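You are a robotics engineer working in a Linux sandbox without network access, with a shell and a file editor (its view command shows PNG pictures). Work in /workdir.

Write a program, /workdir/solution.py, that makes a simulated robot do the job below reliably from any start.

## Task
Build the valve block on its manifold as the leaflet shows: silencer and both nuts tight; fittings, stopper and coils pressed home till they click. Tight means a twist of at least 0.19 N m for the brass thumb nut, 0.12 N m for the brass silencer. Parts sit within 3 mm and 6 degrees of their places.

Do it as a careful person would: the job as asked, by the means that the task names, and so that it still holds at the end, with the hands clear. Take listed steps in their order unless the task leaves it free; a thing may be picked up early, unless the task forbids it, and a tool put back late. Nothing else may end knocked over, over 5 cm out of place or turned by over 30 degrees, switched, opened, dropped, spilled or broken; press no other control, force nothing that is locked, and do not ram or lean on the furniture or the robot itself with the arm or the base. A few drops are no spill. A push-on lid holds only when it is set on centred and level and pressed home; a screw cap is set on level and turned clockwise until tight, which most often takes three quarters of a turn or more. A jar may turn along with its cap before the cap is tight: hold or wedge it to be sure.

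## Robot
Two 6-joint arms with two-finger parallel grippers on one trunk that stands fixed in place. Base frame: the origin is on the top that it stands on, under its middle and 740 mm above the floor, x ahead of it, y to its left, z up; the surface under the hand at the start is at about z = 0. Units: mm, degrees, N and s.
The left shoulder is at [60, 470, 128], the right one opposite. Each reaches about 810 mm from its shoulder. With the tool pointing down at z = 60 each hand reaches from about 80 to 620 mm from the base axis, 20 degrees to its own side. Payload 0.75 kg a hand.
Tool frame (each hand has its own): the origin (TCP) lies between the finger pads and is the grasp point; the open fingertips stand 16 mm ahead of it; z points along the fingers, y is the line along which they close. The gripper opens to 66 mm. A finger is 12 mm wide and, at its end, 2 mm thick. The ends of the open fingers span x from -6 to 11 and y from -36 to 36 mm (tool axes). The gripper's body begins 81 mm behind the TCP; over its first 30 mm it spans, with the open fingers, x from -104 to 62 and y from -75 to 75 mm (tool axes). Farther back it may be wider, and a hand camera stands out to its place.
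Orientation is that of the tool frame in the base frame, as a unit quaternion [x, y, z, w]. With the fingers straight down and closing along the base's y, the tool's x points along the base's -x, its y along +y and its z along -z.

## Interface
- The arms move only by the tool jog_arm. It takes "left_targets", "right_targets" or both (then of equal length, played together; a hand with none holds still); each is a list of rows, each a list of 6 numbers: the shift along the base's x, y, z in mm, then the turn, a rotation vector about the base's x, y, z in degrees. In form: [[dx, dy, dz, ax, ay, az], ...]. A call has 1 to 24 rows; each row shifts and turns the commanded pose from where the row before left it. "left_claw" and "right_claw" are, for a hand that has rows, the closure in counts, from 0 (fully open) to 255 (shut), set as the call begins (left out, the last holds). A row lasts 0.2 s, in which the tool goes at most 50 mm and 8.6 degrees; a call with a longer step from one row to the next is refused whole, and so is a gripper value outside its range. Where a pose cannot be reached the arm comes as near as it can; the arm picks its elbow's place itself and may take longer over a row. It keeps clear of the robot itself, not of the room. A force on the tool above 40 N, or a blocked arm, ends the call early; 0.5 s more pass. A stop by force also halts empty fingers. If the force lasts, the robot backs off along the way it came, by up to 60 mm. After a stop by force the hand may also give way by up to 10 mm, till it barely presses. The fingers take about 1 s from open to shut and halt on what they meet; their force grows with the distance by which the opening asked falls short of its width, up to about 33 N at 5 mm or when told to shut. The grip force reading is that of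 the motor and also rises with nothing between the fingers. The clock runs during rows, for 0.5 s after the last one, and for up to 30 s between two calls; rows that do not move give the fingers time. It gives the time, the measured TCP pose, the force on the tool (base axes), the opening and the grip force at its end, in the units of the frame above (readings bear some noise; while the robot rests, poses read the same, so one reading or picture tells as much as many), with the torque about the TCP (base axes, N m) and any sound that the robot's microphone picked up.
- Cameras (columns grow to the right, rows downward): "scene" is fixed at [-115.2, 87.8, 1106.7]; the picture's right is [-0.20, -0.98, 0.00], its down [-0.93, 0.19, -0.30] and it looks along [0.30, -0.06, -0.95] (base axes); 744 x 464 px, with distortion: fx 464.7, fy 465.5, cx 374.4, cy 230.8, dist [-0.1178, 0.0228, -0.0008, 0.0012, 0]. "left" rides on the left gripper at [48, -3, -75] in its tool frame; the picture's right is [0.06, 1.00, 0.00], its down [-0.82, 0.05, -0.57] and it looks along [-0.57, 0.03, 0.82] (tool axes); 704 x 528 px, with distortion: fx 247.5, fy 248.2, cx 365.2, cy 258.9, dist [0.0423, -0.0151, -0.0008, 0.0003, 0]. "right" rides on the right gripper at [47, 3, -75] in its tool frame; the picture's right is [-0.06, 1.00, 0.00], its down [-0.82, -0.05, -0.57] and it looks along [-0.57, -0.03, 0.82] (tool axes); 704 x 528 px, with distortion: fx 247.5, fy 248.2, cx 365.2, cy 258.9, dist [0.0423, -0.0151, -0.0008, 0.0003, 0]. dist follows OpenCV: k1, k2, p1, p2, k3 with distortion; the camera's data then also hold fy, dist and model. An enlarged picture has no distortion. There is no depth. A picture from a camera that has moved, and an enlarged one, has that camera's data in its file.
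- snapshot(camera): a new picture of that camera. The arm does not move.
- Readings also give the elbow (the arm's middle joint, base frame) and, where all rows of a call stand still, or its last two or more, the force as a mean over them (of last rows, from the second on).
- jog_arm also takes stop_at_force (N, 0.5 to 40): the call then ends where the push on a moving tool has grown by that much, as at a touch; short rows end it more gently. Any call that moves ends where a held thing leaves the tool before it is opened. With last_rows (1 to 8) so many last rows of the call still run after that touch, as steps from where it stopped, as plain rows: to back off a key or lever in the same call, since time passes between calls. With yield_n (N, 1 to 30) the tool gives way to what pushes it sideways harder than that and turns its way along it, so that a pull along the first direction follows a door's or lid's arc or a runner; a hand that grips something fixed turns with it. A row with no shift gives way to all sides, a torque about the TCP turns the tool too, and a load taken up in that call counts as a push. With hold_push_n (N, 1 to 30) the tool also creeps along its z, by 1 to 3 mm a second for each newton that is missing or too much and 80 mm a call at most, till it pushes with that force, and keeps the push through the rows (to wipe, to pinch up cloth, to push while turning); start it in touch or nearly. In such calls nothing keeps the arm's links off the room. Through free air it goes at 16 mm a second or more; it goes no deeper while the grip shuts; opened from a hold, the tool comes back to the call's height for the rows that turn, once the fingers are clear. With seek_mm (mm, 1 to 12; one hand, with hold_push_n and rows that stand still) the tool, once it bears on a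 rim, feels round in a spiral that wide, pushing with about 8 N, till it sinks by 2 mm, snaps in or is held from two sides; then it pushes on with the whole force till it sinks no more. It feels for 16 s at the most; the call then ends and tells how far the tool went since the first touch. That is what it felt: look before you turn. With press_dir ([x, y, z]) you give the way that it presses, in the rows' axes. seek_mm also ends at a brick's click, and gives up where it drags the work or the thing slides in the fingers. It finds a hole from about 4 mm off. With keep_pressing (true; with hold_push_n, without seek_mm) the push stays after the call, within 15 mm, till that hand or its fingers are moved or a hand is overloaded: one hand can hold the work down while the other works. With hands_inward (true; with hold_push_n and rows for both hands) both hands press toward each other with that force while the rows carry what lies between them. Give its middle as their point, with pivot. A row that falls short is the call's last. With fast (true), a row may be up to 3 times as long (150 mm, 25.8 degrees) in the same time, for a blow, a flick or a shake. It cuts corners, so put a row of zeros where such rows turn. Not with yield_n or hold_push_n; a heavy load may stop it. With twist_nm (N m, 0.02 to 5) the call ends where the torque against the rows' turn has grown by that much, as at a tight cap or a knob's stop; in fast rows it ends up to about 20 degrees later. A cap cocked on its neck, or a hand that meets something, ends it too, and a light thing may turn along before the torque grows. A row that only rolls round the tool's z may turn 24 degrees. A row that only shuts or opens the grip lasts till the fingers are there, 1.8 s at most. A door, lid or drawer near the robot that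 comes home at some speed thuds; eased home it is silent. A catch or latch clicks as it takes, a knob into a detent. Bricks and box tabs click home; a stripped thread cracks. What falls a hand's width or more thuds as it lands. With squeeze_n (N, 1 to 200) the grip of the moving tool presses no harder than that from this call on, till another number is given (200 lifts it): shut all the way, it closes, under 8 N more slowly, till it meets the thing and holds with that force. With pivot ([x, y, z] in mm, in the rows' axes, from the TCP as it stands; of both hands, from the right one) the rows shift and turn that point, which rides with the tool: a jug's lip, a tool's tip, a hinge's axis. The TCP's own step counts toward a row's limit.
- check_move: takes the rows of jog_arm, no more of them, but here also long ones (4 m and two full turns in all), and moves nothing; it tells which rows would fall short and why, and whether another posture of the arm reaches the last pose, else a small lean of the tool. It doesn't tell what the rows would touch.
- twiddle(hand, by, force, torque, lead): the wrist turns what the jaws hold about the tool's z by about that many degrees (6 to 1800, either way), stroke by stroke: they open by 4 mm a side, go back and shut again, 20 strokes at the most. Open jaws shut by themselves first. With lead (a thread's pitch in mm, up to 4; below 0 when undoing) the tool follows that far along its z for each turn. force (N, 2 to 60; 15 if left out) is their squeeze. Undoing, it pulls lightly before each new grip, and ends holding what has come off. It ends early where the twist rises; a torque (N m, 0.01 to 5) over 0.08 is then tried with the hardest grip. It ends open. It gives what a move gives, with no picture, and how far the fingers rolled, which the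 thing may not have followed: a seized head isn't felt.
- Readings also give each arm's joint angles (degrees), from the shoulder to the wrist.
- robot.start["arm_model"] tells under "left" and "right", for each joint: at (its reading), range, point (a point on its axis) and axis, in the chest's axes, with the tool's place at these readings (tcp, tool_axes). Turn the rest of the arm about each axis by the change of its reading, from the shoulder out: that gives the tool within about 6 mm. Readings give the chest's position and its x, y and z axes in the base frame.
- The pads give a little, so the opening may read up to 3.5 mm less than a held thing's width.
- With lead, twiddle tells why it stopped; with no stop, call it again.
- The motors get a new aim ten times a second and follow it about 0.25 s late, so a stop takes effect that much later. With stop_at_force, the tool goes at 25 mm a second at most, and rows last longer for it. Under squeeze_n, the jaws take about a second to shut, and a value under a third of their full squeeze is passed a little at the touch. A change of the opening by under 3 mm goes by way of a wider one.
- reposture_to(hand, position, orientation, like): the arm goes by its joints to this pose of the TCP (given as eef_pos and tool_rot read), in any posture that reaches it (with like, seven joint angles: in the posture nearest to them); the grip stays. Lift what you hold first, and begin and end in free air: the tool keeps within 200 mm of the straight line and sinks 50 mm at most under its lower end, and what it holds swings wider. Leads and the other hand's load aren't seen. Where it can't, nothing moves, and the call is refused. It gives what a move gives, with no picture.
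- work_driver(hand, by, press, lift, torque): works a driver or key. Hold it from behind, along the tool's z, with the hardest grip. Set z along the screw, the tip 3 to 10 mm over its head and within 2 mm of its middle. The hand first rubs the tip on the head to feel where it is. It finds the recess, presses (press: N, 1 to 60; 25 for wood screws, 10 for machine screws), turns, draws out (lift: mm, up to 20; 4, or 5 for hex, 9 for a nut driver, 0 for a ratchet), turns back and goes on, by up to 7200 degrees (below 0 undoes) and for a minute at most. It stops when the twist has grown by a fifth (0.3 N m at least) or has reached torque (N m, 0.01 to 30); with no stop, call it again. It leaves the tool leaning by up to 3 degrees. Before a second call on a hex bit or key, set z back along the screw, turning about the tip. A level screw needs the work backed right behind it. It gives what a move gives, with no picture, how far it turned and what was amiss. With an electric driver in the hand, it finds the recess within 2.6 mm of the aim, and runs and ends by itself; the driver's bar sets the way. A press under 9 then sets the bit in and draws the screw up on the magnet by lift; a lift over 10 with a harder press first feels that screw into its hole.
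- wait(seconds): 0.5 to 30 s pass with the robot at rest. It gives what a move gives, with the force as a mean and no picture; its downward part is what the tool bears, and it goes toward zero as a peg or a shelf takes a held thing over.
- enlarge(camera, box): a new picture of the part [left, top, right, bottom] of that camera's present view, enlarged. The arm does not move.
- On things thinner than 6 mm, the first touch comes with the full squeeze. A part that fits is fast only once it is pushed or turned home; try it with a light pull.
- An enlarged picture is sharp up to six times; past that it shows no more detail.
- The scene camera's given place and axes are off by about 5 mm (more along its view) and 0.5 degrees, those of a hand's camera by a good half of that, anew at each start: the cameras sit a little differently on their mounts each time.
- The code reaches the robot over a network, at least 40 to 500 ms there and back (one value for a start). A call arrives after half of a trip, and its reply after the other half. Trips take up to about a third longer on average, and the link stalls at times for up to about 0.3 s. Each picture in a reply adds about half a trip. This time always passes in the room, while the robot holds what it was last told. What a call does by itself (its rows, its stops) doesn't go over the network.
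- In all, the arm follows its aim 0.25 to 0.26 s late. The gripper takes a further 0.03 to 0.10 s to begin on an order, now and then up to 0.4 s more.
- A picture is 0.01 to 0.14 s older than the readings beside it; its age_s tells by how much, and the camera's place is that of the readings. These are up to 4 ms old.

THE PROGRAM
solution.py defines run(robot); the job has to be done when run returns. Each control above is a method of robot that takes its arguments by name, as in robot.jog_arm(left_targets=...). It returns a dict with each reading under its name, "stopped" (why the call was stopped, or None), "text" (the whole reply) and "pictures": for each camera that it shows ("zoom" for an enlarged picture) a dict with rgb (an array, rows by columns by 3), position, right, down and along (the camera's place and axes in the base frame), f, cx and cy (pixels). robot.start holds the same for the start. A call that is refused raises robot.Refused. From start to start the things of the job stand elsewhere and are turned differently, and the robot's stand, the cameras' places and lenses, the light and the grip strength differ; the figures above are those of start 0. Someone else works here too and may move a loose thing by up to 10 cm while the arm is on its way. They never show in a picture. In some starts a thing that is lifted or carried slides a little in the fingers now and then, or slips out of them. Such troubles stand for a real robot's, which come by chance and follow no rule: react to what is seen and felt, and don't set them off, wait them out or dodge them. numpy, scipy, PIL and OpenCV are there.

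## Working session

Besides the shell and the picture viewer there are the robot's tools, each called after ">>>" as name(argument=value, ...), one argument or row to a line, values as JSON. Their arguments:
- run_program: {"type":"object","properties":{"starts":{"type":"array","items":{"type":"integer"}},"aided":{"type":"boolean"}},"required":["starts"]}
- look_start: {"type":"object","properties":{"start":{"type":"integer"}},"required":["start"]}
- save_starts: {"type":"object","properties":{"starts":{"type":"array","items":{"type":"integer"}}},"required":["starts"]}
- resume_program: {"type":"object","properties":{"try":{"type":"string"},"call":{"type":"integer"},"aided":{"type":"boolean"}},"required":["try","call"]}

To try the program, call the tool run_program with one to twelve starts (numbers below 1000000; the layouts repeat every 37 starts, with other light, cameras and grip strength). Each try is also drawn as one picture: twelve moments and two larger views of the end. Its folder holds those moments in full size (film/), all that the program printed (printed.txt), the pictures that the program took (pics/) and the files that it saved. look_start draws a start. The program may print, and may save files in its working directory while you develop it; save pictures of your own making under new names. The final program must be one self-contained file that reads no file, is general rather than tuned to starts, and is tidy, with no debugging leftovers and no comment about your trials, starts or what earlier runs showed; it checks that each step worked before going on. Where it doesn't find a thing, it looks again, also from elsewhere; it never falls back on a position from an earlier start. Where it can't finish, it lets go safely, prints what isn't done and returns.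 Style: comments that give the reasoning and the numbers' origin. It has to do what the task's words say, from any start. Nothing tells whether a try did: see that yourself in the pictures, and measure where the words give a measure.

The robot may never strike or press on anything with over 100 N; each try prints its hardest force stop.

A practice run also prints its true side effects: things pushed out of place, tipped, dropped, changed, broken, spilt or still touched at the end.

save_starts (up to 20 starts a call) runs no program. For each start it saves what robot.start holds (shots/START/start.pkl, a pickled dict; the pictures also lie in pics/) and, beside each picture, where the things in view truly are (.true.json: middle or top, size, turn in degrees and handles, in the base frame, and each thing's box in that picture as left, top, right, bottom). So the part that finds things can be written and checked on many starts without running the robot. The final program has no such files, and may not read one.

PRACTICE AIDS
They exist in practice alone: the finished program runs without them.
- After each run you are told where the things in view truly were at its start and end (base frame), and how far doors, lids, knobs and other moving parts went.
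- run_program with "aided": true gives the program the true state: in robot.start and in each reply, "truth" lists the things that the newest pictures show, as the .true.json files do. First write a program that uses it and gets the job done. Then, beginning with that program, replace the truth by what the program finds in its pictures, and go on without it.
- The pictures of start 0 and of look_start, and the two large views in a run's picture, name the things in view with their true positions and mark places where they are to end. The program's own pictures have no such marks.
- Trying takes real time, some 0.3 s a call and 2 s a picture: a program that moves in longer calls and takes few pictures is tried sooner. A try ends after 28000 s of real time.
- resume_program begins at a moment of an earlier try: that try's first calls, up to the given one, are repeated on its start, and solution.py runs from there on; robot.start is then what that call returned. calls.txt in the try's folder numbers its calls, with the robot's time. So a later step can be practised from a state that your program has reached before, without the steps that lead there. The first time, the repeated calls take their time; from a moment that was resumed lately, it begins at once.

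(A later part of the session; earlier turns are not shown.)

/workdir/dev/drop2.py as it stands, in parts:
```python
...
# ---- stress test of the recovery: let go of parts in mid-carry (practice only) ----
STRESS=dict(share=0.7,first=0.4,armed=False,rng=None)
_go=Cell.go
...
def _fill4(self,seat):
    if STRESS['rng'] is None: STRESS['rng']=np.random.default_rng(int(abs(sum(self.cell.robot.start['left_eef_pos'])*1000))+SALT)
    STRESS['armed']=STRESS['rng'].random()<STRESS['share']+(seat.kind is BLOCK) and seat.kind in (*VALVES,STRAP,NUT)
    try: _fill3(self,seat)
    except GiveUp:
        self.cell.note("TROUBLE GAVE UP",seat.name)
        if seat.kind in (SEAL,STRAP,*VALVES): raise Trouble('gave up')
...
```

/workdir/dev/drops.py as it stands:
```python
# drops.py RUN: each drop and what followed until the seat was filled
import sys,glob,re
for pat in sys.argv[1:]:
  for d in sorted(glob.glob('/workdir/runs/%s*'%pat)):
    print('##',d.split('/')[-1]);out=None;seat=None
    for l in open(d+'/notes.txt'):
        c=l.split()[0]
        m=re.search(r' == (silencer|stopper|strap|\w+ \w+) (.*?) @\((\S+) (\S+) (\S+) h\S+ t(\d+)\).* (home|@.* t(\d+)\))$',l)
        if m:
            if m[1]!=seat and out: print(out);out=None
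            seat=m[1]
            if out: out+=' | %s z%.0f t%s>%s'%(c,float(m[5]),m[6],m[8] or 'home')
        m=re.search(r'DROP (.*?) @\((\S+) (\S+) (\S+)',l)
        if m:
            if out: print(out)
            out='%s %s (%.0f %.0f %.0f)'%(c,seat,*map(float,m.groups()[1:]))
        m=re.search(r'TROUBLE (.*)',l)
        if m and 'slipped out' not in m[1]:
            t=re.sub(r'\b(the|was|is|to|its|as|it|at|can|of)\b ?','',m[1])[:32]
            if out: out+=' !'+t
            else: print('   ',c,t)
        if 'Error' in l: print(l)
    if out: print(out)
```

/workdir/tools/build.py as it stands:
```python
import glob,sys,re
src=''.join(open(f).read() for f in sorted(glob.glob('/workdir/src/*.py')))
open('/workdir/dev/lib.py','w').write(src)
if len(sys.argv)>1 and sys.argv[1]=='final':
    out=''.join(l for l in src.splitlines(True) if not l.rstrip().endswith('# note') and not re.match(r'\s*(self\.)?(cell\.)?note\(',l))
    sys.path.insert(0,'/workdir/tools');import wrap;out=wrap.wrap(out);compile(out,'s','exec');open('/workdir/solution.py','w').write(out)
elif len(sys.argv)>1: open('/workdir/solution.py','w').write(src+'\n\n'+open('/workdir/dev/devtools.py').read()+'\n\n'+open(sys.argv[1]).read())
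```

```bash
cd /workdir && sed -e 's/seat.kind in (\*VALVES,STRAP,NUT)/seat.kind in (SEAL,SILENCER,FITTING,STOPPER,COIL)/' -e 's/^SALT=3/SALT=4/' -e 's/share=0.7/share=0.55/' -e 's/+(seat.kind is BLOCK)/+(seat.kind is SILENCER)/' dev/drop2.py > dev/drop3.py && diff dev/drop2.py dev/drop3.py; python3 tools/build.py dev/drop3.py && wc -l solution.py && cat src/i_job.py
```

```text
21c21
< STRESS=dict(share=0.7,first=0.4,armed=False,rng=None)
---
> STRESS=dict(share=0.55,first=0.4,armed=False,rng=None)
66c66
<     STRESS['armed']=STRESS['rng'].random()<STRESS['share']+(seat.kind is BLOCK) and seat.kind in (*VALVES,STRAP,NUT)
---
>     STRESS['armed']=STRESS['rng'].random()<STRESS['share']+(seat.kind is SILENCER) and seat.kind in (SEAL,SILENCER,FITTING,STOPPER,COIL)
72c72
< SALT=3
---
> SALT=4
2909 solution.py


# ----------------------------------------------------------------------------------------------
# The job
# ----------------------------------------------------------------------------------------------

class Seat:
    """A part's place on the manifold.

    The part meets its hole or its pins entry mm over that place, and is surely in once it is lower
    than caught. There it either slides home, or clicks, or is screwed. base is the seat under it,
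    where the part goes on to another part and not on to the manifold.
    """

    def __init__(self, name, kind, at, entry, caught=None, clicks=False, thread=None, base=None):
        self.name, self.kind, self.T, self.entry, self.caught = name, kind, pose(at), entry, caught or entry - 4.5
        self.clicks, self.thread, self.base = clicks, thread, base
        self.part, self.fast, self.done = None, not (clicks or thread), False
        self.heard, self.twist = False, 0.0  # whether its click was heard; the twist that it took, in N m

    def height(self):
        """How far over its place the part was last seen."""
        return self.part.T[2, 3] - DECK - self.T[2, 3]

    def report(self):
        if not self.done:
            return "not done"
        if self.thread:
            verdict = "tight" if self.twist >= self.thread.twist else "perhaps not tight"
            return "%s: the fingers slipped on it at %.2f N m" % (verdict, self.twist)
        if self.clicks:
            return "clicked home" if self.heard else "pressed to its full depth, but no click was heard"
        return "in its place"

    def holds(self, miss, slack):
        """Whether a part that is seen so far from its place (shift and turn) is in its hole or on its pins."""
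        yaw = 180 if self.kind.round else 1.0 if self.kind is STRAP else 3.5
        return (-4 - slack < miss[2] < self.caught + 1 and norm(miss[:2]) < 2.5 + slack
                and norm(miss[3:5]) < (2.5 if self.kind is STRAP else 4.5) + slack and abs(miss[5]) < yaw + slack / 4)


class Thread:
    """pitch in mm, the twist that counts as tight in N m, and the height for the fingertips over the seat."""

    def __init__(self, pitch, twist, tips):
        self.pitch, self.twist, self.tips = pitch, twist, tips


def leaflet_steps():
    """The seats in the leaflet's order; stations are counted from the left.

    The silencer's thread begins 4 mm down its hole. The strap's middle sinks half way if only one end is on its stud.
    """
    stations = list(enumerate(STATIONS, 1))
    valves = [Seat(kind.name, kind, (0, y, 8), 8) for kind, y in zip(VALVES, STATIONS)]
    return [Seat("silencer", SILENCER, (FRONT, EXHAUST, -8), 8, 5.7, thread=Thread(1.25, 0.12, 13.0)),
            *[Seat("fitting %d" % k, FITTING, (FRONT, y, -10), 10, clicks=True) for k, y in stations[:3]],
            Seat("stopper", STOPPER, (FRONT, STATIONS[3], -10), 10, clicks=True),
            *[Seat("seal %d" % k, SEAL, (0, y, 0), 16) for k, y in stations],
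            *valves,
            Seat("strap", STRAP, (POSTS[0][0], 0, 36), 24, 9),
            *[Seat(side + " nut", NUT, (x, y, 46), 14, thread=Thread(1.0, 0.19, 8.5)) for side, (x, y) in zip(("left", "right"), POSTS)],
            *[Seat("coil %d" % k, COIL, (STEM, y, 36), 18, clicks=True, base=valves[k - 1]) for k, y in stations[:3]]]


def drawn_back(tool):
    """The tool's pose just clear of a grasp. Pads that stand aslant come and go along their own plane."""
    slant = tool[2, 1]
    return shifted(tool, unit(EZ - slant * tool[:3, 1]) * (10 + 40 * abs(slant)))


def clicked(arm):
    """Whether the last thing heard was a snap; a part that comes out again pops."""
    return arm.sounds.rfind("snap") > arm.sounds.rfind("pop")


class Job:
    def __init__(self, robot):
        self.seats = leaflet_steps()
        stock = collections.Counter([RACK] + [seat.kind for seat in self.seats])
        self.cell = Cell(robot)
        self.finder, self.planner = Finder(self.cell, stock), Planner(self.cell)
        self.busy = None  # the hold that is being tried

    def place_of(self, seat):
        return self.cell.manifold.T @ seat.T

    def bodies_near(self, point, but):
        return bodies_of([thing for thing in self.finder.standing() if thing not in but and norm(thing.middle() - point) < 200])

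    def over(self, arm, tool, height):
        self.cell.travel(arm, arm.joints_for(shifted(tool, EZ * height)))

    # Taking and leaving

    def pick(self, part, hold):
        arm, cell, self.busy = hold.arm, self.cell, hold
        arm.set_claw(OPEN)
        self.over(arm, hold.tool, HOVER)
        self.finder.pinpoint(arm, part)
        T = min(stances(part.kind, part.T), key=lambda stance: norm(change_between(hold.T, stance)[3:]))
        tool, change = T @ hold.grasp.G, change_between(hold.T, T)
        if (norm(change[:3]) > 10 or norm(change[3:]) > 12 or arm.margin(arm.joints_for(tool)) < 0
                or cell.room(part, T).clearance(tool, hold.opening, cap=2.0, floor=-20.0) < min(0.5, hold.gap - 1)):
            raise Changed("the %s does not lie as it seemed to" % part.name)
        tool = shifted(tool, EZ * max(0, 0.5 + part.shape.bottom(T) - lowest_of(fingers_at(tool, hold.opening))))
        arm.set_claw(hold.opening)
        arm.line(drawn_back(tool), 14)
        arm.line(tool, 4)
        short = (tool - arm.true_pose())[:3, 3]
        if norm(short) > 3:  # a stretched arm's friction can hold it back by as much
            arm.line(shifted(tool, 0.6 * short), 4)
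        miss = change_between(tool, arm.true_pose())
        if norm(miss[:3]) > 5:
            self.finder.lose(part)
            raise Trouble("the fingers stopped %.0f mm from their place at the %s" % (norm(miss[:3]), part.name))
        arm.grip(0)
        cell.note("gripped", part.name, miss[:3], arm.opening, arm.reply[arm.hand + "_grip_force"])
        if not -4.5 < arm.opening - hold.grasp.width < 2.5:  # the pads give by up to 3.5 mm
            self.finder.lose(part)
            raise Trouble("the fingers shut to %.0f mm on the %s" % (arm.opening, part.name))
        place = inv(arm.true_pose()) @ T
        arm.held, arm.width = part, hold.grasp.width
        arm.hold = shifted(place, -EY * (place @ hold.grasp.G)[1, 3])  # shutting fingers centre it
        arm.rise(HOVER)

    def look_in_hand(self, arm, beside=()):
        """Measure how the part sits in the fingers. Gives the view, and whether it sits as was thought."""
        part = arm.held
        middle = carry(arm.true_pose() @ arm.hold, part.shape.middle)
        view = self.cell.look(arm, np.vstack([*beside, around(middle, part.shape.radius + 8)]))
        tool, pads = arm.true_pose(), inv(arm.hold) @ pose((0, 0, 10))
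        # Between flat pads a part can slide along them and swivel about the closing axis, and little else.
        fit = fit_near_or_far(view, part.shape, [tool @ arm.hold], (1.2, 1, 1.2, 1, 3, 1.5), (4, 1, 4, 1.5, 10, 2),
                              blockers=self.bodies_near(tool[:3, 3], [part]), pivot=pads)
        self.cell.note("in hand", part.name, fit.support, fit.count, change_between(tool @ arm.hold @ pads, fit.T @ pads), arm.opening)
        if fit.support < 0.35:
            return view, False
        if part.kind is STRAP:  # one end shows, aslant: only its width in an enlarged picture tells how far off it is
            end = carry(fit.T, EZ * 10 - EY * 103 * np.sign(arm.hold[0, 1]))
            closer = Fit(self.cell.look(arm, around(end, 13)), part.shape, fit.T, (1.5, 0.3, 0.4, 0.2, 0.5, 0.3), pivot=pads)
            self.cell.note("far end", closer.support, closer.count, change_between(fit.T @ pads, closer.T @ pads))
            fit = closer if closer.support > 0.7 else fit
        change = change_between(arm.hold, inv(tool) @ fit.T)
        arm.hold = inv(tool) @ fit.T
        return view, norm(change[:3]) < 4 and norm(change[3:]) < 5

    def release(self, probe, opening):
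        arm = probe.arm
        probe.relax()
        arm.held.T, arm.held = probe.pose(), None
        arm.grip(opening)
        if abs(arm.true_pose()[2, 1]) > 0.3:  # rising, the lower finger would flip the part
            arm.line(drawn_back(arm.true_pose()), 6)
        arm.rise(HOVER)
        arm.grip(OPEN)

    def drag(self, part, hold, way):
        """Press on a part with the shut fingers and draw it along: the pads cling better than what it lies on."""
        arm, middle, self.busy = hold.arm, part.middle(), hold
        arm.set_claw(OPEN)
        self.over(arm, hold.tool, HOVER)
        self.finder.pinpoint(arm, part)
        if norm(part.middle() - middle) > 8:
            raise Changed("the %s does not lie as it seemed to" % part.name)
        probe = Probe(arm, inv(hold.grasp.G), shifted(hold.T, part.middle() - middle))
        self.finder.lose(part)
        arm.grip(0)
        probe.go_over(4, 8)
        probe.centre(0, 1.0, 180)
        probe.land(0)
        probe.drag(way[:2])
        self.cell.note("dragged", way, probe.miss())
        probe.relax()
        arm.rise(HOVER)
        arm.grip(OPEN)

    def set_down(self, hold):
        """Stand the held part on the table, at a spot that both looks and feels bare."""
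        arm, part, self.busy = hold.arm, hold.arm.held, hold
        for left in range(4)[::-1]:
            self.over(arm, hold.T @ inv(arm.hold), HOVER)
            self.look_in_hand(arm)
            self.finder.observe(arm)
            landing = self.planner.landing(hold)
            if landing is not None:
                probe = Probe(arm, arm.hold, landing)
                probe.go_over(10, 14)
                probe.go_over(3, 4)
                probe.land(0)
                probe.push(6)
                self.cell.note("set down", part.name, probe.miss())
                if probe.miss()[2] < 4 or not left:  # the table's height is known to 3 mm
                    break
                self.planner.taken.append(carry(hold.T, part.shape.skin))
                probe.relax()
                arm.rise(HOVER)
            hold = self.planner.spot_for(arm, hold.T[:3, 3])
        else:
            raise Trouble("no bare spot was found for the %s" % part.name)
        self.release(probe, hold.opening)
        part.T = shifted(hold.T, (part.T - hold.T)[:3, 3] * (1, 1, 0))
        if part.askew():  # it was let go tipped, and has fallen flat
            self.finder.lose(part)
        elif tilt_of(part.T) > 30:  # it may roll or topple
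            self.finder.fallen[part.kind] = part.middle()

    # Seating

    def sight(self, view, seat, beside):
        """The seat's pose as this view shows it, so that the arm's own errors cancel."""
        S = seen = self.place_of(seat)
        steps = [(self.cell.manifold, MANIFOLD_MARKS, (1.5, 1.5, 1.5, 0.3, 0.3, 0.3))]
        if seat.base:  # a valve has a little play on its pins, but is too small to tell its own distance
            steps.append((seat.base.part, seat.base.kind.shape, (1, 1, 0.1, 0.1, 0.1, 0.3)))
        for base, shape, spread in steps:
            place = inv(base.T) @ S
            fit = Fit(view, shape, seen @ inv(place), spread, self.bodies_near(S[:3, 3], [base, seat.part]) + beside, place)
            self.cell.note("sight", fit.support, fit.count, change_between(S, fit.T @ place))
            seen = fit.T @ place if fit.support > 0.4 else seen
        return seen

    def insert(self, hold, seat):
        """Feel the held part into its seat, take it as far down as it goes, and let go of it."""
        arm, part, S, self.busy = hold.arm, hold.arm.held, self.place_of(seat), hold
        for _ in range(5):
            self.over(arm, hold.T @ inv(arm.hold), seat.entry + 25)
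            view, steady = self.look_in_hand(arm, [around(S[:3, 3] + EZ * seat.entry, 40)])
            if not steady:
                hold = self.planner.at_seat(seat, part, **self.planner.as_held(arm)).best(0)
                if not hold:
                    raise Changed("the %s has slid too far in the fingers" % part.name)
                continue
            probe = Probe(arm, arm.hold, self.sight(view, seat, arm.load(arm.true_pose())) @ inv(S) @ hold.T)
            arm.sounds = ""
            if self.enter(probe, seat):
                break
            probe.relax()
            arm.rise(seat.entry + 25 - probe.miss()[2])
        else:
            raise Trouble("the %s did not go in" % part.name)
        part.seat, seat.part = seat, part
        self.release(probe, hold.opening)
        seat.heard = clicked(arm)
        seat.fast = seat.heard if seat.clicks else not seat.thread

    def enter(self, probe, seat):
        """One attempt at finding the seat; tells whether the part is in."""
        # Holes 40 mm apart allow over a degree of yaw; those of the strap, 200 mm apart, a quarter of one.
        within = (0.4, 0.15) if seat.kind is STRAP else (0.6, 180 if seat.kind.round else 0.5)
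        probe.go_over(seat.entry + 4, 8)
        probe.centre(seat.entry, *within)
        self.cell.note("centred", probe.miss())
        probe.land(seat.entry)
        probe.arm.trace = [probe.miss()[:3]]  # note
        found = probe.feel(seat.caught, 0 if seat.kind.round else 2)
        self.cell.note("felt", found, probe.miss(), "tool", probe.arm.true_pose()[:3, :3].T @ (probe.miss()[:3] * (1, 1, 0)), len(probe.arm.trace) - 1, *[vec(*t).round(1) for t in probe.arm.trace])
        if found and not seat.thread:
            probe.sink(3.0 if seat.clicks else 1.5)
            self.cell.note("sunk", probe.miss())
        if found and not clicked(probe.arm):  # the hand also sinks where the part only swivels in the fingers
            self.look_in_hand(probe.arm)
            probe.hold = probe.arm.hold
            self.cell.note("before release", probe.miss())
            found = seat.holds(probe.miss(), 1.0)
        if found and seat.clicks:  # one that stays high and silent stands on a rim, and would fall if let go
            probe.press((8, 8, 11, 14, 18), lambda: clicked(probe.arm))
            found = clicked(probe.arm) or probe.miss()[2] < seat.entry / 2 - 1
        elif found and seat.thread:
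            probe.push(PUSH)
        self.cell.note("pressed", found, probe.miss(), probe.arm.sounds)
        return found

    def height_in(self, arm, seat):
        """How far over its seat a part is seen from where the hand is; None if it is not seen to be in."""
        part, S = seat.part, self.place_of(seat)
        view = self.cell.look(arm, around(S[:3, 3] + EZ * seat.entry / 2, max(45, part.shape.radius + 10)))
        seen = self.sight(view, seat, [(solid, shifted(S, EZ * height)) for solid in part.shape.solids for height in (0, seat.entry)])
        others, yaw = self.bodies_near(S[:3, 3], [part]), 0.01 if part.kind.round else 1.0
        guesses = [shifted(seen, EZ * height) for height in np.arange(0, seat.entry + 1, 4)]
        fit = fit_near_or_far(view, part.shape, guesses, (0.8, 0.8, 2, 1.5, 1.5, yaw), (4, 4, 6, 7, 7, 5 * yaw),
                              blockers=others, pivot=np.eye(4), grow=-0.5)
        miss, foreign = change_between(seen, fit.T), self.finder.tints(arm, view).foreign(part.shape, fit.T, others)
        self.cell.note("height", seat.name, fit.support, fit.count, foreign, miss)
        plain = fit.support > 0.55 and foreign < 0.25
        part.fitted = S @ inv(seen) @ fit.T if plain else None
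        if plain and seat.holds(miss, 0.0):
            part.T, part.error = shifted(S, EZ * max(miss[2], 0)), fit.T[:3, 3] - S[:3, 3] - EZ * max(miss[2], 0)
            return miss[2]
        part.error = seen[:3, 3] - S[:3, 3]
        return None

    def inspect(self, seat, arm):
        """How far over its seat a part is, looking from elsewhere if need be. One that is not in counts as loose again."""
        part, target, fitted = seat.part, self.place_of(seat)[:3, 3] + EZ * seat.entry, None
        arm = arm or min(self.cell.arms, key=lambda arm: norm(arm.true_pose()[:3, 3] - target))
        for attitude in (None, (0, 10), (60, 0), (-60, 0), (0, 35)):
            if attitude or norm(arm.true_pose()[:3, 3] - target) > 130:
                goal = self.cell.viewpoint(arm, target, 110 + part.shape.radius, *(attitude or (0, 0)))
                if goal is None:
                    continue
                self.cell.travel(arm, goal)
            height = self.height_in(arm, seat)
            if height is not None:
                return height
            if fitted is not None and part.fitted is not None and norm(change_between(fitted, part.fitted)[:3]) < 3:
                break  # two views agree that it is askew
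            fitted = fitted if part.fitted is None else part.fitted
        part.seat = seat.part = None
        if fitted is None:
            self.finder.lose(part)
        else:
            part.T, self.finder.fallen[part.kind] = fitted, target
        raise Trouble("the %s is not in its seat" % part.name)

    def press_home(self, seat):
        """Push on a part's top with the tips of the shut fingers."""
        hold = self.busy = self.planner.at_seat(seat, seat.part, grasps=pokes(seat.kind.shape.top())).cheapest()
        if not hold:
            raise Trouble("no hand can press on the %s" % seat.name)
        arm = hold.arm
        self.over(arm, hold.tool, seat.entry + 25)
        self.height_in(arm, seat)
        height = seat.height()
        probe = Probe(arm, inv(hold.grasp.G), shifted(hold.T, seat.part.error))
        arm.grip(0)
        arm.sounds = ""
        probe.go_over(height + 3, 8)
        probe.centre(height, 1.0, 180)
        probe.land(height)
        probe.press((8, 11, 14, 18, 23, 28) if seat.clicks else (8, 8, 11, 11), lambda: clicked(arm))
        self.cell.note("poked", probe.miss(), arm.sounds)
        # A part that takes 28 N at its full depth had clicked before, though it was not heard.
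        seat.heard = seat.heard or clicked(arm)
        seat.fast = seat.fast or seat.heard or height < 0.8
        probe.relax()
        arm.rise(HOVER)
        arm.grip(OPEN)
        return arm

    def longest_stroke(self, seat, opening):
        """The upright hold from which a hand can roll farthest round a part, and how far that is."""
        room, rolls, best = self.cell.room(seat.part), np.arange(-164, 165, 4), (0, 0, None)
        grasp, S = Grasp(pose(EZ * (seat.thread.tips + TIP), DOWN), opening), self.place_of(seat)
        for arm in self.cell.arms:
            low, high = (arm.joints_for(shifted(S @ grasp.G, EZ * rise)) * vec(1, 1, 1, 1, 1, 0) for rise in (0, seat.kind.shape.height))
            margin = min(arm.margin(low), arm.margin(high), 20)
            if margin > -0.99:
                tools = [arm.true_pose(low + vec(0, 0, 0, 0, 0, roll)) for roll in rolls]
                for free, run in itertools.groupby(tools, lambda tool: room.clearance(tool, opening, cap=3.0) > 2.5):
                    run = list(run)
                    stroke = 4 * (len(run) - 2)  # the first step is kept for the wrist's run-up
                    if free and stroke > 0 and stroke + margin > best[0]:
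                        best = (stroke + margin, stroke, Hold(arm, grasp, run[1] @ inv(grasp.G), opening))
        if best[1] < 20:
            raise Trouble("no hand has room to turn the %s" % seat.name)
        return best[2], best[1]

    def tighten(self, seat):
        width = seat.kind.grips[0][1]
        hold, stroke = self.longest_stroke(seat, width + 8)
        arm, self.busy = hold.arm, hold
        arm.set_claw(OPEN)
        self.over(arm, hold.tool, seat.kind.shape.height)
        self.height_in(arm, seat)
        wrench = Wrench(arm, shifted(hold.tool, seat.part.error), stroke, width, hold.opening)
        arm.set_claw(hold.opening)
        arm.line(shifted(wrench.home, EZ * 10), 10)
        arm.line(wrench.home, 4)
        arm.trace = []  # note
        seat.twist = wrench.screw(seat.height(), seat.thread)
        self.cell.note("twists", arm.hand, stroke, np.round(wrench.idle, 2), vec(wrench.walked()), *arm.trace)
        seat.fast = seat.twist is not None
        wrench.let_go()
        arm.rise(HOVER)
        arm.grip(OPEN)
        return arm

    def finish(self, seat, arm):
        """See that a part in its seat is right down and fast, and work at it until it is.

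        Its height is seen to about 1 mm, so the task's 3 mm are not used up before pressing has been tried.
        """
        for allowed in (1.8, 2.2, 2.6, 2.6):
            if self.inspect(seat, arm) < allowed and seat.fast:
                seat.part.T, seat.done = self.place_of(seat), True
                return
            arm = self.tighten(seat) if seat.thread else self.press_home(seat)
        raise Trouble("the %s does not go home" % seat.name)

    # The whole

    def fetch(self, seat):
        """Bring a part one move nearer to this seat. Gives the arm that did."""
        parts = self.finder.find(seat.kind)
        on_top = [part for part in parts if part.middle()[2] > DECK + 3 and norm(part.middle() - self.cell.manifold.middle()) < 140]
        try:
            move = self.planner.plan(on_top or parts, seat)
        except Trouble:  # they may lie otherwise than was thought
            for part in on_top or parts:
                self.finder.lose(part)
            raise
        self.cell.note("==", seat.name, move.part.name, move.part.T, move.take.arm.hand, "lean", move.take.grasp.lean, "w", move.take.grasp.width, "cost", move.cost, "home" if move.home else move.leave.T if move.leave else move.drag)
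        if move.drag is not None:
            self.drag(move.part, move.take, move.drag)
        elif move.home:
            self.pick(move.part, move.take)
            self.insert(move.leave, seat)
        else:
            self.pick(move.part, move.take)
            self.set_down(move.leave)
        return move.take.arm

    def recover(self, trouble=None):
        """After trouble, leave the hands empty, open and clear of the work."""
        hold, self.busy = self.busy, None
        if not hold:
            return
        arm = hold.arm
        if not isinstance(trouble, (Changed, Dropped)):
            self.planner.failed[arm].append(hold.tool)
        for _ in range(3):
            try:
                if arm.held and arm.opening < 4:
                    part, arm.held = arm.held, None
                    part.T = arm.true_pose() @ arm.hold
                    self.finder.lose(part)
                if arm.held:
                    arm.rise(30)
                    self.set_down(self.planner.spot_for(arm, arm.true_pose()[:3, 3]))
                else:
                    arm.grip(max(arm.opening, min(hold.opening, arm.opening + 8)))
                    arm.rise(HOVER)
                    arm.grip(OPEN)
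                return
            except Trouble as further:
                trouble = further
                self.cell.note("TROUBLE again", trouble)
        raise trouble

    def fill(self, seat):
        searches = 0
        for _ in range(24):
            try:
                arm = None if seat.part else self.fetch(seat)
                if seat.part:
                    self.finish(seat, arm)
                self.busy = None
                if seat.done:
                    return
            except (Trouble, ValueError) as trouble:  # the latter from a fit or a move that has no solution
                print("Trying the %s again: %s." % (seat.name, trouble))
                self.cell.note("TROUBLE", trouble)
                self.recover(trouble)
                searches += isinstance(trouble, Missing)
                if searches == 3:
                    break
        raise Trouble("the %s could not be fitted" % seat.name)

    def work(self):
        self.cell.calibrate()
        self.finder.search(list(self.finder.stock), 14)
        for seat in self.seats:
            self.fill(seat)

    def stand_back(self):
        for arm in self.cell.arms:
            self.cell.park(arm)


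def run(robot):
    job = Job(robot)
    for step in (job.work, job.recover, job.stand_back):
        try:
            step()
        except (Trouble, ValueError, robot.Refused) as trouble:
            print("Stopped: %s." % trouble)
    for seat in job.seats:
        print("%s - %s" % (seat.name, seat.report()))
    left = [seat.name for seat in job.seats if not seat.done]
    print("Not done: %s." % ", ".join(left) if left else "The valve block is built.")
```

>>> run_program(
  starts=[320,321,322,323,324,325,326,327],
  aided=true,
)

```text
start 320: the program ran to its end; ended at 2643 s after 1606 calls; force stops 0; side effects: none; picture: runs/042_start320/film.png
truly, at the start (base frame, mm): orange seal plate middle [254.0, 100.0, 4.0], turned 31.0 degrees; orange seal plate middle [356.0, 215.0, 4.0], turned 169.0 degrees; orange seal plate middle [330.0, 365.0, 4.0], turned -107.0 degrees; orange seal plate middle [234.0, 459.0, 4.0], turned 108.0 degrees; blue valve middle [418.0, 149.0, 23.0], turned -4.0 degrees; green valve middle [507.0, 111.0, 23.0], turned 34.0 degrees; yellow valve middle [475.0, 421.0, 23.0], turned 82.0 degrees; white blanking block middle [143.0, 71.0, 14.0], turned -110.0 degrees; clamping strap middle [495.0, 275.0, 5.0], turned -96.0 degrees; black coil middle [115.0, -80.0, 13.0], turned 45.0 degrees; black coil middle [472.0, -444.0, 13.0], turned -52.0 degrees; black coil middle [361.0, -276.0, 13.0], turned -106.0 degrees; brass thumb nut middle [471.0, -223.0, 9.0], turned -104.0 degrees; brass thumb nut middle [332.0, -213.0, 9.0], turned -125.0 degrees; blue air fitting middle [475.0, -117.0, 16.0], turned 139.0 degrees; blue air fitting middle [410.0, -249.0, 16.0], turned -37.0 degrees
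truly, at the end (base frame, mm): orange seal plate middle [361.0, -83.0, 30.0], turned 90.0 degrees; blue valve middle [360.0, 43.0, 57.0], turned -89.0 degrees; green valve middle [361.0, 1.0, 57.0], turned -90.0 degrees; yellow valve middle [361.0, -41.0, 57.0], turned -90.0 degrees; white blanking block middle [361.0, -83.0, 48.0], turned -90.0 degrees; clamping strap middle [350.0, -19.0, 67.0], turned -90.0 degrees; black coil middle [376.0, 43.0, 75.0], turned 115.0 degrees; black coil middle [377.0, 1.0, 75.0], turned -45.0 degrees; black coil middle [473.0, -96.0, 13.0], turned 5.0 degrees; brass thumb nut middle [349.0, -120.0, 87.0], turned -88.0 degrees; brass thumb nut middle [349.0, 80.0, 87.0], turned -63.0 degrees; blue air fitting middle [313.0, 1.0, 32.0], turned -69.0 degrees; blue air fitting middle [313.0, -41.0, 32.0], turned 15.0 degrees; blue air fitting middle [313.0, 43.0, 32.0], turned -128.0 degrees; red stopper middle [313.0, -83.0, 30.0], turned 126.0 degrees; brass silencer middle [313.0, 82.0, 44.0], turned -34.0 degrees
Not done: coil 3.

start 321: the program ran to its end; ended at 2638 s after 1859 calls; force stops 0; side effects: none; picture: runs/042_start321/film.png
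truly, at the start (base frame, mm): orange seal plate middle [261.0, 264.0, 4.0], turned 70.0 degrees; orange seal plate middle [258.0, 20.0, 4.0], turned -117.0 degrees; orange seal plate middle [211.0, 97.0, 4.0], turned -175.0 degrees; orange seal plate middle [289.0, 101.0, 4.0], turned -86.0 degrees; blue valve middle [226.0, -110.0, 23.0], turned 92.0 degrees; green valve middle [118.0, 71.0, 23.0], turned -74.0 degrees; yellow valve middle [135.0, -63.0, 23.0], turned -67.0 degrees; white blanking block middle [93.0, 204.0, 14.0], turned 156.0 degrees; clamping strap middle [415.0, 159.0, 5.0], turned 129.0 degrees; black coil middle [349.0, -322.0, 13.0], turned -53.0 degrees; black coil middle [475.0, -106.0, 13.0], turned 139.0 degrees; black coil middle [121.0, -258.0, 13.0], turned 178.0 degrees; brass thumb nut middle [233.0, -226.0, 9.0], turned -85.0 degrees; brass thumb nut middle [461.0, -25.0, 9.0], turned 101.0 degrees; blue air fitting middle [479.0, -223.0, 16.0], turned -68.0 degrees; blue air fitting middle [325.0, -506.0, 16.0], turned 93.0 degrees
truly, at the end (base frame, mm): orange seal plate middle [361.0, -141.0, 30.0], turned -90.0 degrees; orange seal plate middle [361.0, -99.0, 30.0], turned 90.0 degrees; orange seal plate middle [361.0, -57.0, 30.0], turned -90.0 degrees; orange seal plate middle [361.0, -183.0, 30.0], turned 91.0 degrees; blue valve middle [361.0, -57.0, 57.0], turned -90.0 degrees; green valve middle [361.0, -99.0, 57.0], turned -91.0 degrees; yellow valve middle [361.0, -141.0, 57.0], turned -90.0 degrees; white blanking block middle [361.0, -183.0, 48.0], turned -90.0 degrees; clamping strap middle [350.0, -119.0, 67.0], turned 90.0 degrees; black coil middle [377.0, -57.0, 75.0], turned 65.0 degrees; black coil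 middle [459.0, -149.0, 13.0], turned -105.0 degrees; black coil middle [377.0, -99.0, 75.0], turned -77.0 degrees; brass thumb nut middle [349.0, -20.0, 87.0], turned -72.0 degrees; brass thumb nut middle [349.0, -220.0, 87.0], turned 94.0 degrees; blue air fitting middle [313.0, -99.0, 32.0], turned -101.0 degrees; blue air fitting middle [313.0, -141.0, 32.0], turned 113.0 degrees
Not done: coil 3.

start 322: the program ran to its end; ended at 1187 s after 776 calls; force stops 0; side effects: none; picture: runs/042_start322/film.png
truly, at the start (base frame, mm): orange seal plate middle [411.0, 187.0, 4.0], turned 99.0 degrees; orange seal plate middle [435.0, 286.0, 4.0], turned 29.0 degrees; orange seal plate middle [100.0, 175.0, 4.0], turned 17.0 degrees; orange seal plate middle [160.0, 258.0, 4.0], turned -169.0 degrees; blue valve middle [269.0, 205.0, 23.0], turned 22.0 degrees; green valve middle [378.0, 358.0, 23.0], turned -85.0 degrees; yellow valve middle [247.0, 308.0, 23.0], turned 108.0 degrees; white blanking block middle [120.0, 73.0, 14.0], turned -65.0 degrees; clamping strap middle [474.0, 438.0, 5.0], turned -20.0 degrees; black coil middle [107.0, -188.0, 13.0], turned -155.0 degrees; black coil middle [318.0, -172.0, 13.0], turned -51.0 degrees; black coil middle [358.0, -82.0, 13.0], turned -139.0 degrees; brass thumb nut middle [378.0, -224.0, 9.0], turned 30.0 degrees; brass thumb nut middle [77.0, -325.0, 9.0], turned -62.0 degrees; blue air fitting middle [423.0, -163.0, 16.0], turned 27.0 degrees; blue air fitting middle [315.0, -124.0, 16.0], turned 63.0 degrees
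truly, at the end (base frame, mm): orange seal plate middle [311.0, -33.0, 30.0], turned 90.0 degrees; orange seal plate middle [311.0, 9.0, 30.0], turned -90.0 degrees; orange seal plate middle [311.0, 93.0, 30.0], turned 90.0 degrees; orange seal plate middle [311.0, 51.0, 30.0], turned -90.0 degrees; blue valve middle [310.0, 93.0, 57.0], turned -89.0 degrees; green valve middle [311.0, 51.0, 57.0], turned -90.0 degrees; yellow valve middle [311.0, 9.0, 57.0], turned -90.0 degrees; white blanking block middle [311.0, -33.0, 48.0], turned -90.0 degrees; clamping strap middle [298.0, 31.0, 67.0], turned -90.0 degrees; black coil middle [327.0, 51.0, 75.0], turned 146.0 degrees; black coil middle [326.0, 94.0, 75.0], turned 24.0 degrees; black coil middle [327.0, 9.0, 75.0], turned 73.0 degrees; brass thumb nut middle [299.0, 130.0, 87.0], turned 105.0 degrees; brass thumb nut middle [299.0, -70.0, 87.0], turned -92.0 degrees; blue air fitting middle [263.0, 93.0, 32.0], turned 52.0 degrees; blue air fitting middle [263.0, 51.0, 32.0], turned 106.0 degrees
The valve block is built.

start 323: the program ran to its end; ended at 1527 s after 921 calls; force stops 0; side effects: none; picture: runs/042_start323/film.png
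truly, at the start (base frame, mm): orange seal plate middle [398.0, 219.0, 4.0], turned -12.0 degrees; orange seal plate middle [232.0, 170.0, 4.0], turned 118.0 degrees; orange seal plate middle [245.0, 370.0, 4.0], turned -82.0 degrees; orange seal plate middle [111.0, 36.0, 4.0], turned -90.0 degrees; blue valve middle [83.0, 326.0, 23.0], turned 53.0 degrees; green valve middle [223.0, -87.0, 23.0], turned 80.0 degrees; yellow valve middle [373.0, 340.0, 23.0], turned 94.0 degrees; white blanking block middle [457.0, -28.0, 14.0], turned -5.0 degrees; clamping strap middle [521.0, 390.0, 5.0], turned 57.0 degrees; black coil middle [119.0, -147.0, 13.0], turned 12.0 degrees; black coil middle [111.0, -295.0, 13.0], turned 49.0 degrees; black coil middle [505.0, -322.0, 13.0], turned -164.0 degrees; brass thumb nut middle [359.0, -193.0, 9.0], turned 69.0 degrees; brass thumb nut middle [452.0, -158.0, 9.0], turned -114.0 degrees; blue air fitting middle [341.0, -397.0, 16.0], turned -97.0 degrees; blue air fitting middle [450.0, 31.0, 16.0], turned -106.0 degrees
truly, at the end (base frame, mm): orange seal plate middle [361.0, 1.0, 30.0], turned 90.0 degrees; orange seal plate middle [361.0, -83.0, 30.0], turned 90.0 degrees; orange seal plate middle [361.0, 43.0, 30.0], turned -90.0 degrees; orange seal plate middle [361.0, -41.0, 30.0], turned 90.0 degrees; blue valve middle [361.0, 43.0, 57.0], turned -90.0 degrees; green valve middle [361.0, 1.0, 57.0], turned -90.0 degrees; yellow valve middle [361.0, -41.0, 57.0], turned -90.0 degrees; white blanking block middle [361.0, -83.0, 48.0], turned 90.0 degrees; clamping strap middle [348.0, -19.0, 67.0], turned -90.0 degrees; black coil middle [377.0, 43.0, 75.0], turned -93.0 degrees; black coil middle [377.0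, 1.0, 75.0], turned -26.0 degrees; black coil middle [377.0, -41.0, 75.0], turned -104.0 degrees; brass thumb nut middle [349.0, 80.0, 87.0], turned 116.0 degrees; brass thumb nut middle [349.0, -120.0, 87.0], turned -116.0 degrees; blue air fitting middle [313.0, 43.0, 32.0], turned -37.0 degrees; blue air fitting middle [313.0, 1.0, 32.0], turned -111.0 degrees
Not done: stopper.

start 324: the program ran to its end; ended at 1597 s after 1231 calls; force stops 0; side effects: none; picture: runs/042_start324/film.png
truly, at the start (base frame, mm): orange seal plate middle [504.0, 298.0, 4.0], turned 169.0 degrees; orange seal plate middle [137.0, 54.0, 4.0], turned 49.0 degrees; orange seal plate middle [332.0, 202.0, 4.0], turned 155.0 degrees; orange seal plate middle [74.0, 280.0, 4.0], turned -22.0 degrees; blue valve middle [239.0, 249.0, 23.0], turned -102.0 degrees; green valve middle [280.0, 332.0, 23.0], turned 81.0 degrees; yellow valve middle [116.0, 144.0, 23.0], turned -21.0 degrees; white blanking block middle [433.0, -33.0, 14.0], turned 106.0 degrees; clamping strap middle [417.0, 287.0, 5.0], turned -90.0 degrees; black coil middle [140.0, -264.0, 13.0], turned 9.0 degrees; black coil middle [402.0, -114.0, 13.0], turned 91.0 degrees; black coil middle [342.0, -267.0, 13.0], turned -174.0 degrees; brass thumb nut middle [419.0, 93.0, 9.0], turned 16.0 degrees; brass thumb nut middle [295.0, -351.0, 9.0], turned -119.0 degrees; blue air fitting middle [290.0, -417.0, 16.0], turned -169.0 degrees; blue air fitting middle [386.0, -160.0, 16.0], turned -46.0 degrees
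truly, at the end (base frame, mm): orange seal plate middle [311.0, 9.0, 30.0], turned 90.0 degrees; orange seal plate middle [311.0, 51.0, 30.0], turned 91.0 degrees; orange seal plate middle [311.0, -33.0, 30.0], turned 90.0 degrees; orange seal plate middle [311.0, 93.0, 30.0], turned 90.0 degrees; blue valve middle [311.0, 93.0, 57.0], turned -90.0 degrees; green valve middle [311.0, 51.0, 57.0], turned -90.0 degrees; yellow valve middle [311.0, 9.0, 57.0], turned -90.0 degrees; white blanking block middle [311.0, -33.0, 48.0], turned 90.0 degrees; clamping strap middle [299.0, 31.0, 67.0], turned -90.0 degrees; black coil middle [327.0, 93.0, 75.0], turned 86.0 degrees; black coil middle [327.0, 51.0, 75.0], turned -149.0 degrees; black coil middle [327.0, 9.0, 75.0], turned 119.0 degrees; brass thumb nut middle [299.0, 130.0, 87.0], turned 2.0 degrees; brass thumb nut middle [299.0, -70.0, 87.0], turned -88.0 degrees; blue air fitting middle [263.0, 93.0, 32.0], turned -110.0 degrees; blue air fitting middle [263.0, 9.0, 32.0], turned -33.0 degrees
The valve block is built.

start 325: the program ran to its end; ended at 1573 s after 976 calls; force stops 0; side effects: none; picture: runs/042_start325/film.png
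truly, at the start (base frame, mm): orange seal plate middle [241.0, 245.0, 4.0], turned 158.0 degrees; orange seal plate middle [108.0, 5.0, 4.0], turned 4.0 degrees; orange seal plate middle [353.0, 241.0, 4.0], turned -60.0 degrees; orange seal plate middle [198.0, -148.0, 4.0], turned 155.0 degrees; blue valve middle [77.0, 136.0, 23.0], turned -157.0 degrees; green valve middle [445.0, -78.0, 23.0], turned -121.0 degrees; yellow valve middle [201.0, -13.0, 23.0], turned 31.0 degrees; white blanking block middle [333.0, 166.0, 14.0], turned -59.0 degrees; clamping strap middle [464.0, 186.0, 5.0], turned -112.0 degrees; black coil middle [515.0, -137.0, 13.0], turned -91.0 degrees; black coil middle [362.0, -549.0, 13.0], turned 0.0 degrees; black coil middle [534.0, -428.0, 13.0], turned -10.0 degrees; brass thumb nut middle [458.0, -141.0, 9.0], turned -26.0 degrees; brass thumb nut middle [401.0, -277.0, 9.0], turned -19.0 degrees; blue air fitting middle [399.0, -491.0, 16.0], turned 157.0 degrees; blue air fitting middle [374.0, -388.0, 16.0], turned 97.0 degrees
truly, at the end (base frame, mm): orange seal plate middle [361.0, -99.0, 30.0], turned 90.0 degrees; orange seal plate middle [361.0, -183.0, 30.0], turned 90.0 degrees; orange seal plate middle [361.0, -141.0, 30.0], turned 90.0 degrees; orange seal plate middle [361.0, -57.0, 30.0], turned 90.0 degrees; blue valve middle [361.0, -57.0, 57.0], turned -90.0 degrees; green valve middle [361.0, -99.0, 57.0], turned -90.0 degrees; yellow valve middle [361.0, -141.0, 57.0], turned -89.0 degrees; white blanking block middle [361.0, -183.0, 48.0], turned -90.0 degrees; clamping strap middle [348.0, -120.0, 67.0], turned -90.0 degrees; black coil middle [377.0, -99.0, 75.0], turned 104.0 degrees; black coil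 middle [377.0, -141.0, 75.0], turned 88.0 degrees; black coil middle [377.0, -57.0, 75.0], turned 155.0 degrees; brass thumb nut middle [349.0, -20.0, 87.0], turned -14.0 degrees; brass thumb nut middle [349.0, -220.0, 87.0], turned 62.0 degrees; blue air fitting middle [313.0, -57.0, 32.0], turned -128.0 degrees; blue air fitting middle [313.0, -141.0, 32.0], turned -152.0 degrees
Not done: stopper.

start 326: the program ran to its end; ended at 2069 s after 1730 calls; force stops 0; side effects: none; picture: runs/042_start326/film.png
truly, at the start (base frame, mm): orange seal plate middle [137.0, 101.0, 4.0], turned -119.0 degrees; orange seal plate middle [355.0, -33.0, 4.0], turned -3.0 degrees; orange seal plate middle [262.0, 166.0, 4.0], turned -52.0 degrees; orange seal plate middle [96.0, 280.0, 4.0], turned -97.0 degrees; blue valve middle [188.0, 202.0, 23.0], turned 110.0 degrees; green valve middle [104.0, 161.0, 23.0], turned -73.0 degrees; yellow valve middle [-6.0, 122.0, 23.0], turned -17.0 degrees; white blanking block middle [529.0, 212.0, 14.0], turned -54.0 degrees; clamping strap middle [359.0, 243.0, 5.0], turned 101.0 degrees; black coil middle [184.0, -65.0, 13.0], turned 71.0 degrees; black coil middle [305.0, -189.0, 13.0], turned 175.0 degrees; black coil middle [68.0, -252.0, 13.0], turned 103.0 degrees; brass thumb nut middle [4.0, -253.0, 9.0], turned 106.0 degrees; brass thumb nut middle [76.0, -324.0, 9.0], turned 80.0 degrees; blue air fitting middle [408.0, -102.0, 16.0], turned -101.0 degrees; blue air fitting middle [277.0, -386.0, 16.0], turned -84.0 degrees
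truly, at the end (base frame, mm): orange seal plate middle [261.0, 43.0, 30.0], turned 91.0 degrees; orange seal plate middle [261.0, 1.0, 30.0], turned -89.0 degrees; orange seal plate middle [261.0, -41.0, 30.0], turned -90.0 degrees; orange seal plate middle [261.0, -83.0, 30.0], turned -89.0 degrees; blue valve middle [261.0, 43.0, 57.0], turned -90.0 degrees; green valve middle [261.0, 1.0, 57.0], turned -90.0 degrees; yellow valve middle [261.0, -41.0, 57.0], turned -90.0 degrees; white blanking block middle [261.0, -83.0, 48.0], turned -90.0 degrees; clamping strap middle [249.0, -19.0, 67.0], turned 90.0 degrees; black coil middle [277.0, 1.0, 75.0], turned 73.0 degrees; black coil middle [277.0, 43.0, 75.0], turned -108.0 degrees; black coil middle [31.0, -54.0, 11.0], turned 38.0 degrees; brass thumb nut middle [249.0, 80.0, 87.0], turned 77.0 degrees; brass thumb nut middle [249.0, -120.0, 87.0], turned 68.0 degrees; blue air fitting middle [213.0, -41.0, 32.0], turned 140.0 degrees; blue air fitting middle [213.0, 43.0, 32.0], turned -25.0 degrees
Not done: coil 3.

start 327: the program ran to its end; ended at 3201 s after 2079 calls; force stops 0; side effects: none; picture: runs/042_start327/film.png
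truly, at the start (base frame, mm): orange seal plate middle [170.0, -284.0, 4.0], turned 5.0 degrees; orange seal plate middle [85.0, 97.0, 4.0], turned -165.0 degrees; orange seal plate middle [373.0, -7.0, 4.0], turned -154.0 degrees; orange seal plate middle [235.0, 269.0, 4.0], turned -90.0 degrees; blue valve middle [140.0, 277.0, 23.0], turned -168.0 degrees; green valve middle [138.0, 11.0, 23.0], turned 107.0 degrees; yellow valve middle [23.0, 242.0, 23.0], turned 11.0 degrees; white blanking block middle [254.0, 146.0, 14.0], turned -124.0 degrees; clamping strap middle [422.0, 240.0, 5.0], turned -154.0 degrees; black coil middle [385.0, -230.0, 13.0], turned -77.0 degrees; black coil middle [401.0, -170.0, 13.0], turned 147.0 degrees; black coil middle [298.0, -581.0, 13.0], turned -21.0 degrees; brass thumb nut middle [122.0, -163.0, 9.0], turned -122.0 degrees; brass thumb nut middle [22.0, -263.0, 9.0], turned 65.0 degrees; blue air fitting middle [359.0, -149.0, 16.0], turned 160.0 degrees; blue air fitting middle [298.0, -386.0, 8.0], turned 93.0 degrees
truly, at the end (base frame, mm): orange seal plate middle [261.0, -141.0, 30.0], turned 90.0 degrees; orange seal plate middle [261.0, -99.0, 30.0], turned 90.0 degrees; orange seal plate middle [261.0, -183.0, 30.0], turned -89.0 degrees; blue valve middle [261.0, -57.0, 57.0], turned -90.0 degrees; green valve middle [261.0, -99.0, 57.0], turned -90.0 degrees; yellow valve middle [261.0, -141.0, 57.0], turned -90.0 degrees; white blanking block middle [262.0, -182.0, 48.0], turned -90.0 degrees; clamping strap middle [250.0, -119.0, 67.0], turned 90.0 degrees; black coil middle [277.0, -57.0, 75.0], turned -2.0 degrees; black coil middle [374.0, -149.0, 13.0], turned 75.0 degrees; black coil middle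 [277.0, -99.0, 75.0], turned 43.0 degrees; brass thumb nut middle [249.0, -20.0, 87.0], turned -136.0 degrees; brass thumb nut middle [249.0, -220.0, 87.0], turned 18.0 degrees; blue air fitting middle [213.0, -57.0, 32.0], turned -172.0 degrees; blue air fitting middle [213.0, -99.0, 32.0], turned 143.0 degrees; blue air fitting middle [213.0, -141.0, 32.0], turned 6.0 degrees
Not done: coil 3.
```

```bash
cd /workdir/dev && cat sum.sh && python3 drops.py 042 2>&1 | cut -c1-220 | head -120
```

```text
#!/bin/bash
# sum.sh run: the moves and troubles
grep -h " == \|TROUBLE\|Traceback\|Error" /workdir/runs/$1/notes.txt | sed 's/ cpu[0-9]*//; s/\.00//g' | cut -c1-${2:-150}
## 042_start320
c80 silencer (156 -164 10) | c89 z14 t100>100 | c108 z15 t100>home
c141 fitting 1 (48 -111 70) | c150 z-2 t0>home
c180 fitting 2 (107 -91 19) | c196 z7 t91>90 | c214 z7 t90>0 | c234 z0 t0>home
c318 stopper (163 21 5) | c337 z6 t91>90 | c357 z7 t90>0 | c376 z0 t0>home
c435 seal 2 (-58 438 97) | c444 z-0 t0>home
c474 seal 3 (-112 123 15) | c482 z-1 t0>home
c768 coil 2 (116 -428 15) | c776 z-1 t0>home
c803 coil 3 (34 -152 96) | c811 z0 t0>home !coil did not go in | c942 z0 t0>home !coil did not go in | c1068 z0 t0>home !coil did not go in | c1233 z0 t0>home !coil did not go in | c1368 z0 t0>home !coil did not go in | 
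## 042_start321
c118 silencer (54 -191 110) | c134 z0 t0>home
c183 fitting 2 (-19 9 60) | c200 z26 t0>home
c233 fitting 3 (-24 -385 25) | c289 z32 t180>90 !no fitting be made out place | c325 z31 t180>90 !no fitting be made out place | c383 z31 t180>90 !no fitting be made out place | c472 z31 t180>90 | c494 z7 t90>0 | c515 z0
c545 stopper (127 -188 17) | c553 z6 t90>0 | c574 z0 t0>home
c654 seal 3 (-86 232 36) | c671 z1 t0>0 | c689 z0 t0>home
c964 coil 1 (-239 -136 21) | c986 z-0 t0>home
c1030 coil 2 (116 15 8) | c1052 z8 t92>0 | c1079 z11 t90>0 | c1099 z0 t0>home
    c1297 coil did not go in
    c1464 coil did not go in
    c1622 coil did not go in
    c1735 coil did not go in
    c1842 coil did not go in
    c1854 GAVE UP coil 3
## 042_start322
c87 silencer (-130 -153 27) | c128 z15 t101>home
c181 fitting 2 (-1 -234 81) | c189 z-0 t0>home
c218 fitting 3 (8 -248 19) | c238 z7 t90>0 !fitting does not lie seemed  | c244 z8 t92>home
c326 seal 2 (-151 229 20) | c338 z-0 t0>home
c371 seal 3 (28 11 77) | c379 z-1 t0>home
c406 seal 4 (-2 -64 36) | c436 z40 t39>home
c682 coil 1 (8 -195 14) | c690 z-1 t0>0 | c708 z0 t0>home
## 042_start323
c87 silencer (-215 -38 10) | c100 z-1 t0>home
c157 fitting 2 (-27 -249 20) | c166 z-0 t0>home
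c195 fitting 3 (55 -192 68) | c203 z8 t91>home
c237 stopper (-16 -169 110) !no stopper found !GAVE UP stopper
c375 seal 1 (-57 329 87) | c391 z-0 t0>home
c460 seal 3 (-101 27 73) | c468 z-2 t0>home
c497 seal 4 (-126 197 21) | c505 z-0 t0>0 | c523 z0 t0>home
    c651 blanking block gone from place
c856 coil 3 (134 -224 74) | c872 z11 t86>0 !coil does not lie seemed  | c880 z12 t90>0 | c899 z0 t0>home
## 042_start324
c102 silencer (31 -46 80) | c166 z15 t100>100 | c185 z15 t100>home !left arm stopped on way: pose ou | c195 z15 t100>home
c236 fitting 1 (44 -46 69) | c255 z-0 t0>home
    c303 right arm too short
c513 seal 3 (20 30 123) | c570 z-0 t0>home
c794 coil 1 (15 -150 114) | c834 z0 t0>0 | c854 z0 t0>home
c887 coil 2 (53 -42 99) | c959 z11 t90>0 | c979 z0 t0>home
    c1020 coil does not lie seemed 
c1031 coil 3 (16 -19 96) | c1157 z11 t89>90 | c1185 z11 t90>0 | c1204 z0 t0>home
## 042_start325
c89 silencer (-49 70 69) | c99 z15 t102>100 | c119 z15 t100>home
c157 fitting 1 (32 -162 67) | c185 z-1 t0>home
c236 fitting 3 (36 -168 19) | c241 z7 t91>90 | c260 z7 t90>0 | c279 z0 t0>home
c309 stopper (-34 -92 103) | c326 z28 t179>90 !fingers shut 13 mm on stopper | c347 z28 t179>90 !fingers shut 0 mm on stopper | c368 z28 t179>90 !stopper does not lie seemed  | c376 z27 t178>90 !fingers shut 13 mm on sto
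c426 seal 1 (-159 -19 11) | c435 z-0 t0>home
c531 seal 3 (-43 259 60) | c539 z-0 t0>home
c580 seal 4 (-134 74 65) | c590 z-1 t0>home
c875 coil 1 (37 -390 71) | c891 z0 t0>home
    c946 coil does not lie seemed 
## 042_start326
c110 silencer (-64 -9 70) | c131 z23 t0>home
c165 fitting 1 (127 -247 15) | c176 z-1 t0>home
c207 fitting 2 (159 -80 11) | c234 z7 t92>0 | c254 z0 t0>home !no hand get fitting !no hand get fitting
c395 stopper (24 -185 105) | c406 z5 t87>90 | c425 z7 t90>0 | c444 z0 t0>home
c491 seal 1 (1 60 68) | c510 z25 t0>home
c541 seal 2 (35 9 26) | c562 z-0 t0>home
c593 seal 3 (16 50 127) | c622 z31 t23>0 | c643 z0 t0>home
c895 coil 1 (-170 -151 56) | c919 z-0 t0>home
c971 coil 3 (-29 -87 154) | c1059 z11 t89>0 !no coil be made out place | c1172 z6 t77>0 !no coil be made out place !coil does not lie seemed  | c1471 z12 t91>90 !no coil be made out place | c1528 z-1 t56>home !coil does 
## 042_start327
c93 silencer (-153 -128 18) | c119 z-2 t0>home
c152 fitting 1 (13 32 59) | c171 z26 t0>home
c200 fitting 2 (57 -100 62) | c208 z4 t82>0 !fitting does not lie seemed  | c215 z7 t92>0 | c235 z0 t0>home
c310 stopper (-188 -12 18) | c345 z6 t88>90 | c366 z7 t90>0 | c385 z0 t0>home
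c461 seal 1 (-93 -186 19) | c478 z-0 t0>home
c578 seal 4 (-34 392 23) | c588 z0 t0>0 | c606 z0 t0>home
c999 coil 1 (24 -452 23) | c1017 z0 t0>home
c1051 coil 2 (136 -50 18) | c1067 z14 t89>0 | c1089 z0 t0>home
    c1123 coil does not lie seemed 
    c1270 coil did not go in
    c1431 coil did not go in
    c1582 coil did not go in
    c1736 coil did not go in
    c1895 coil did not go in
    c2061 coil did not go in
    c2074 GAVE UP coil 3
```

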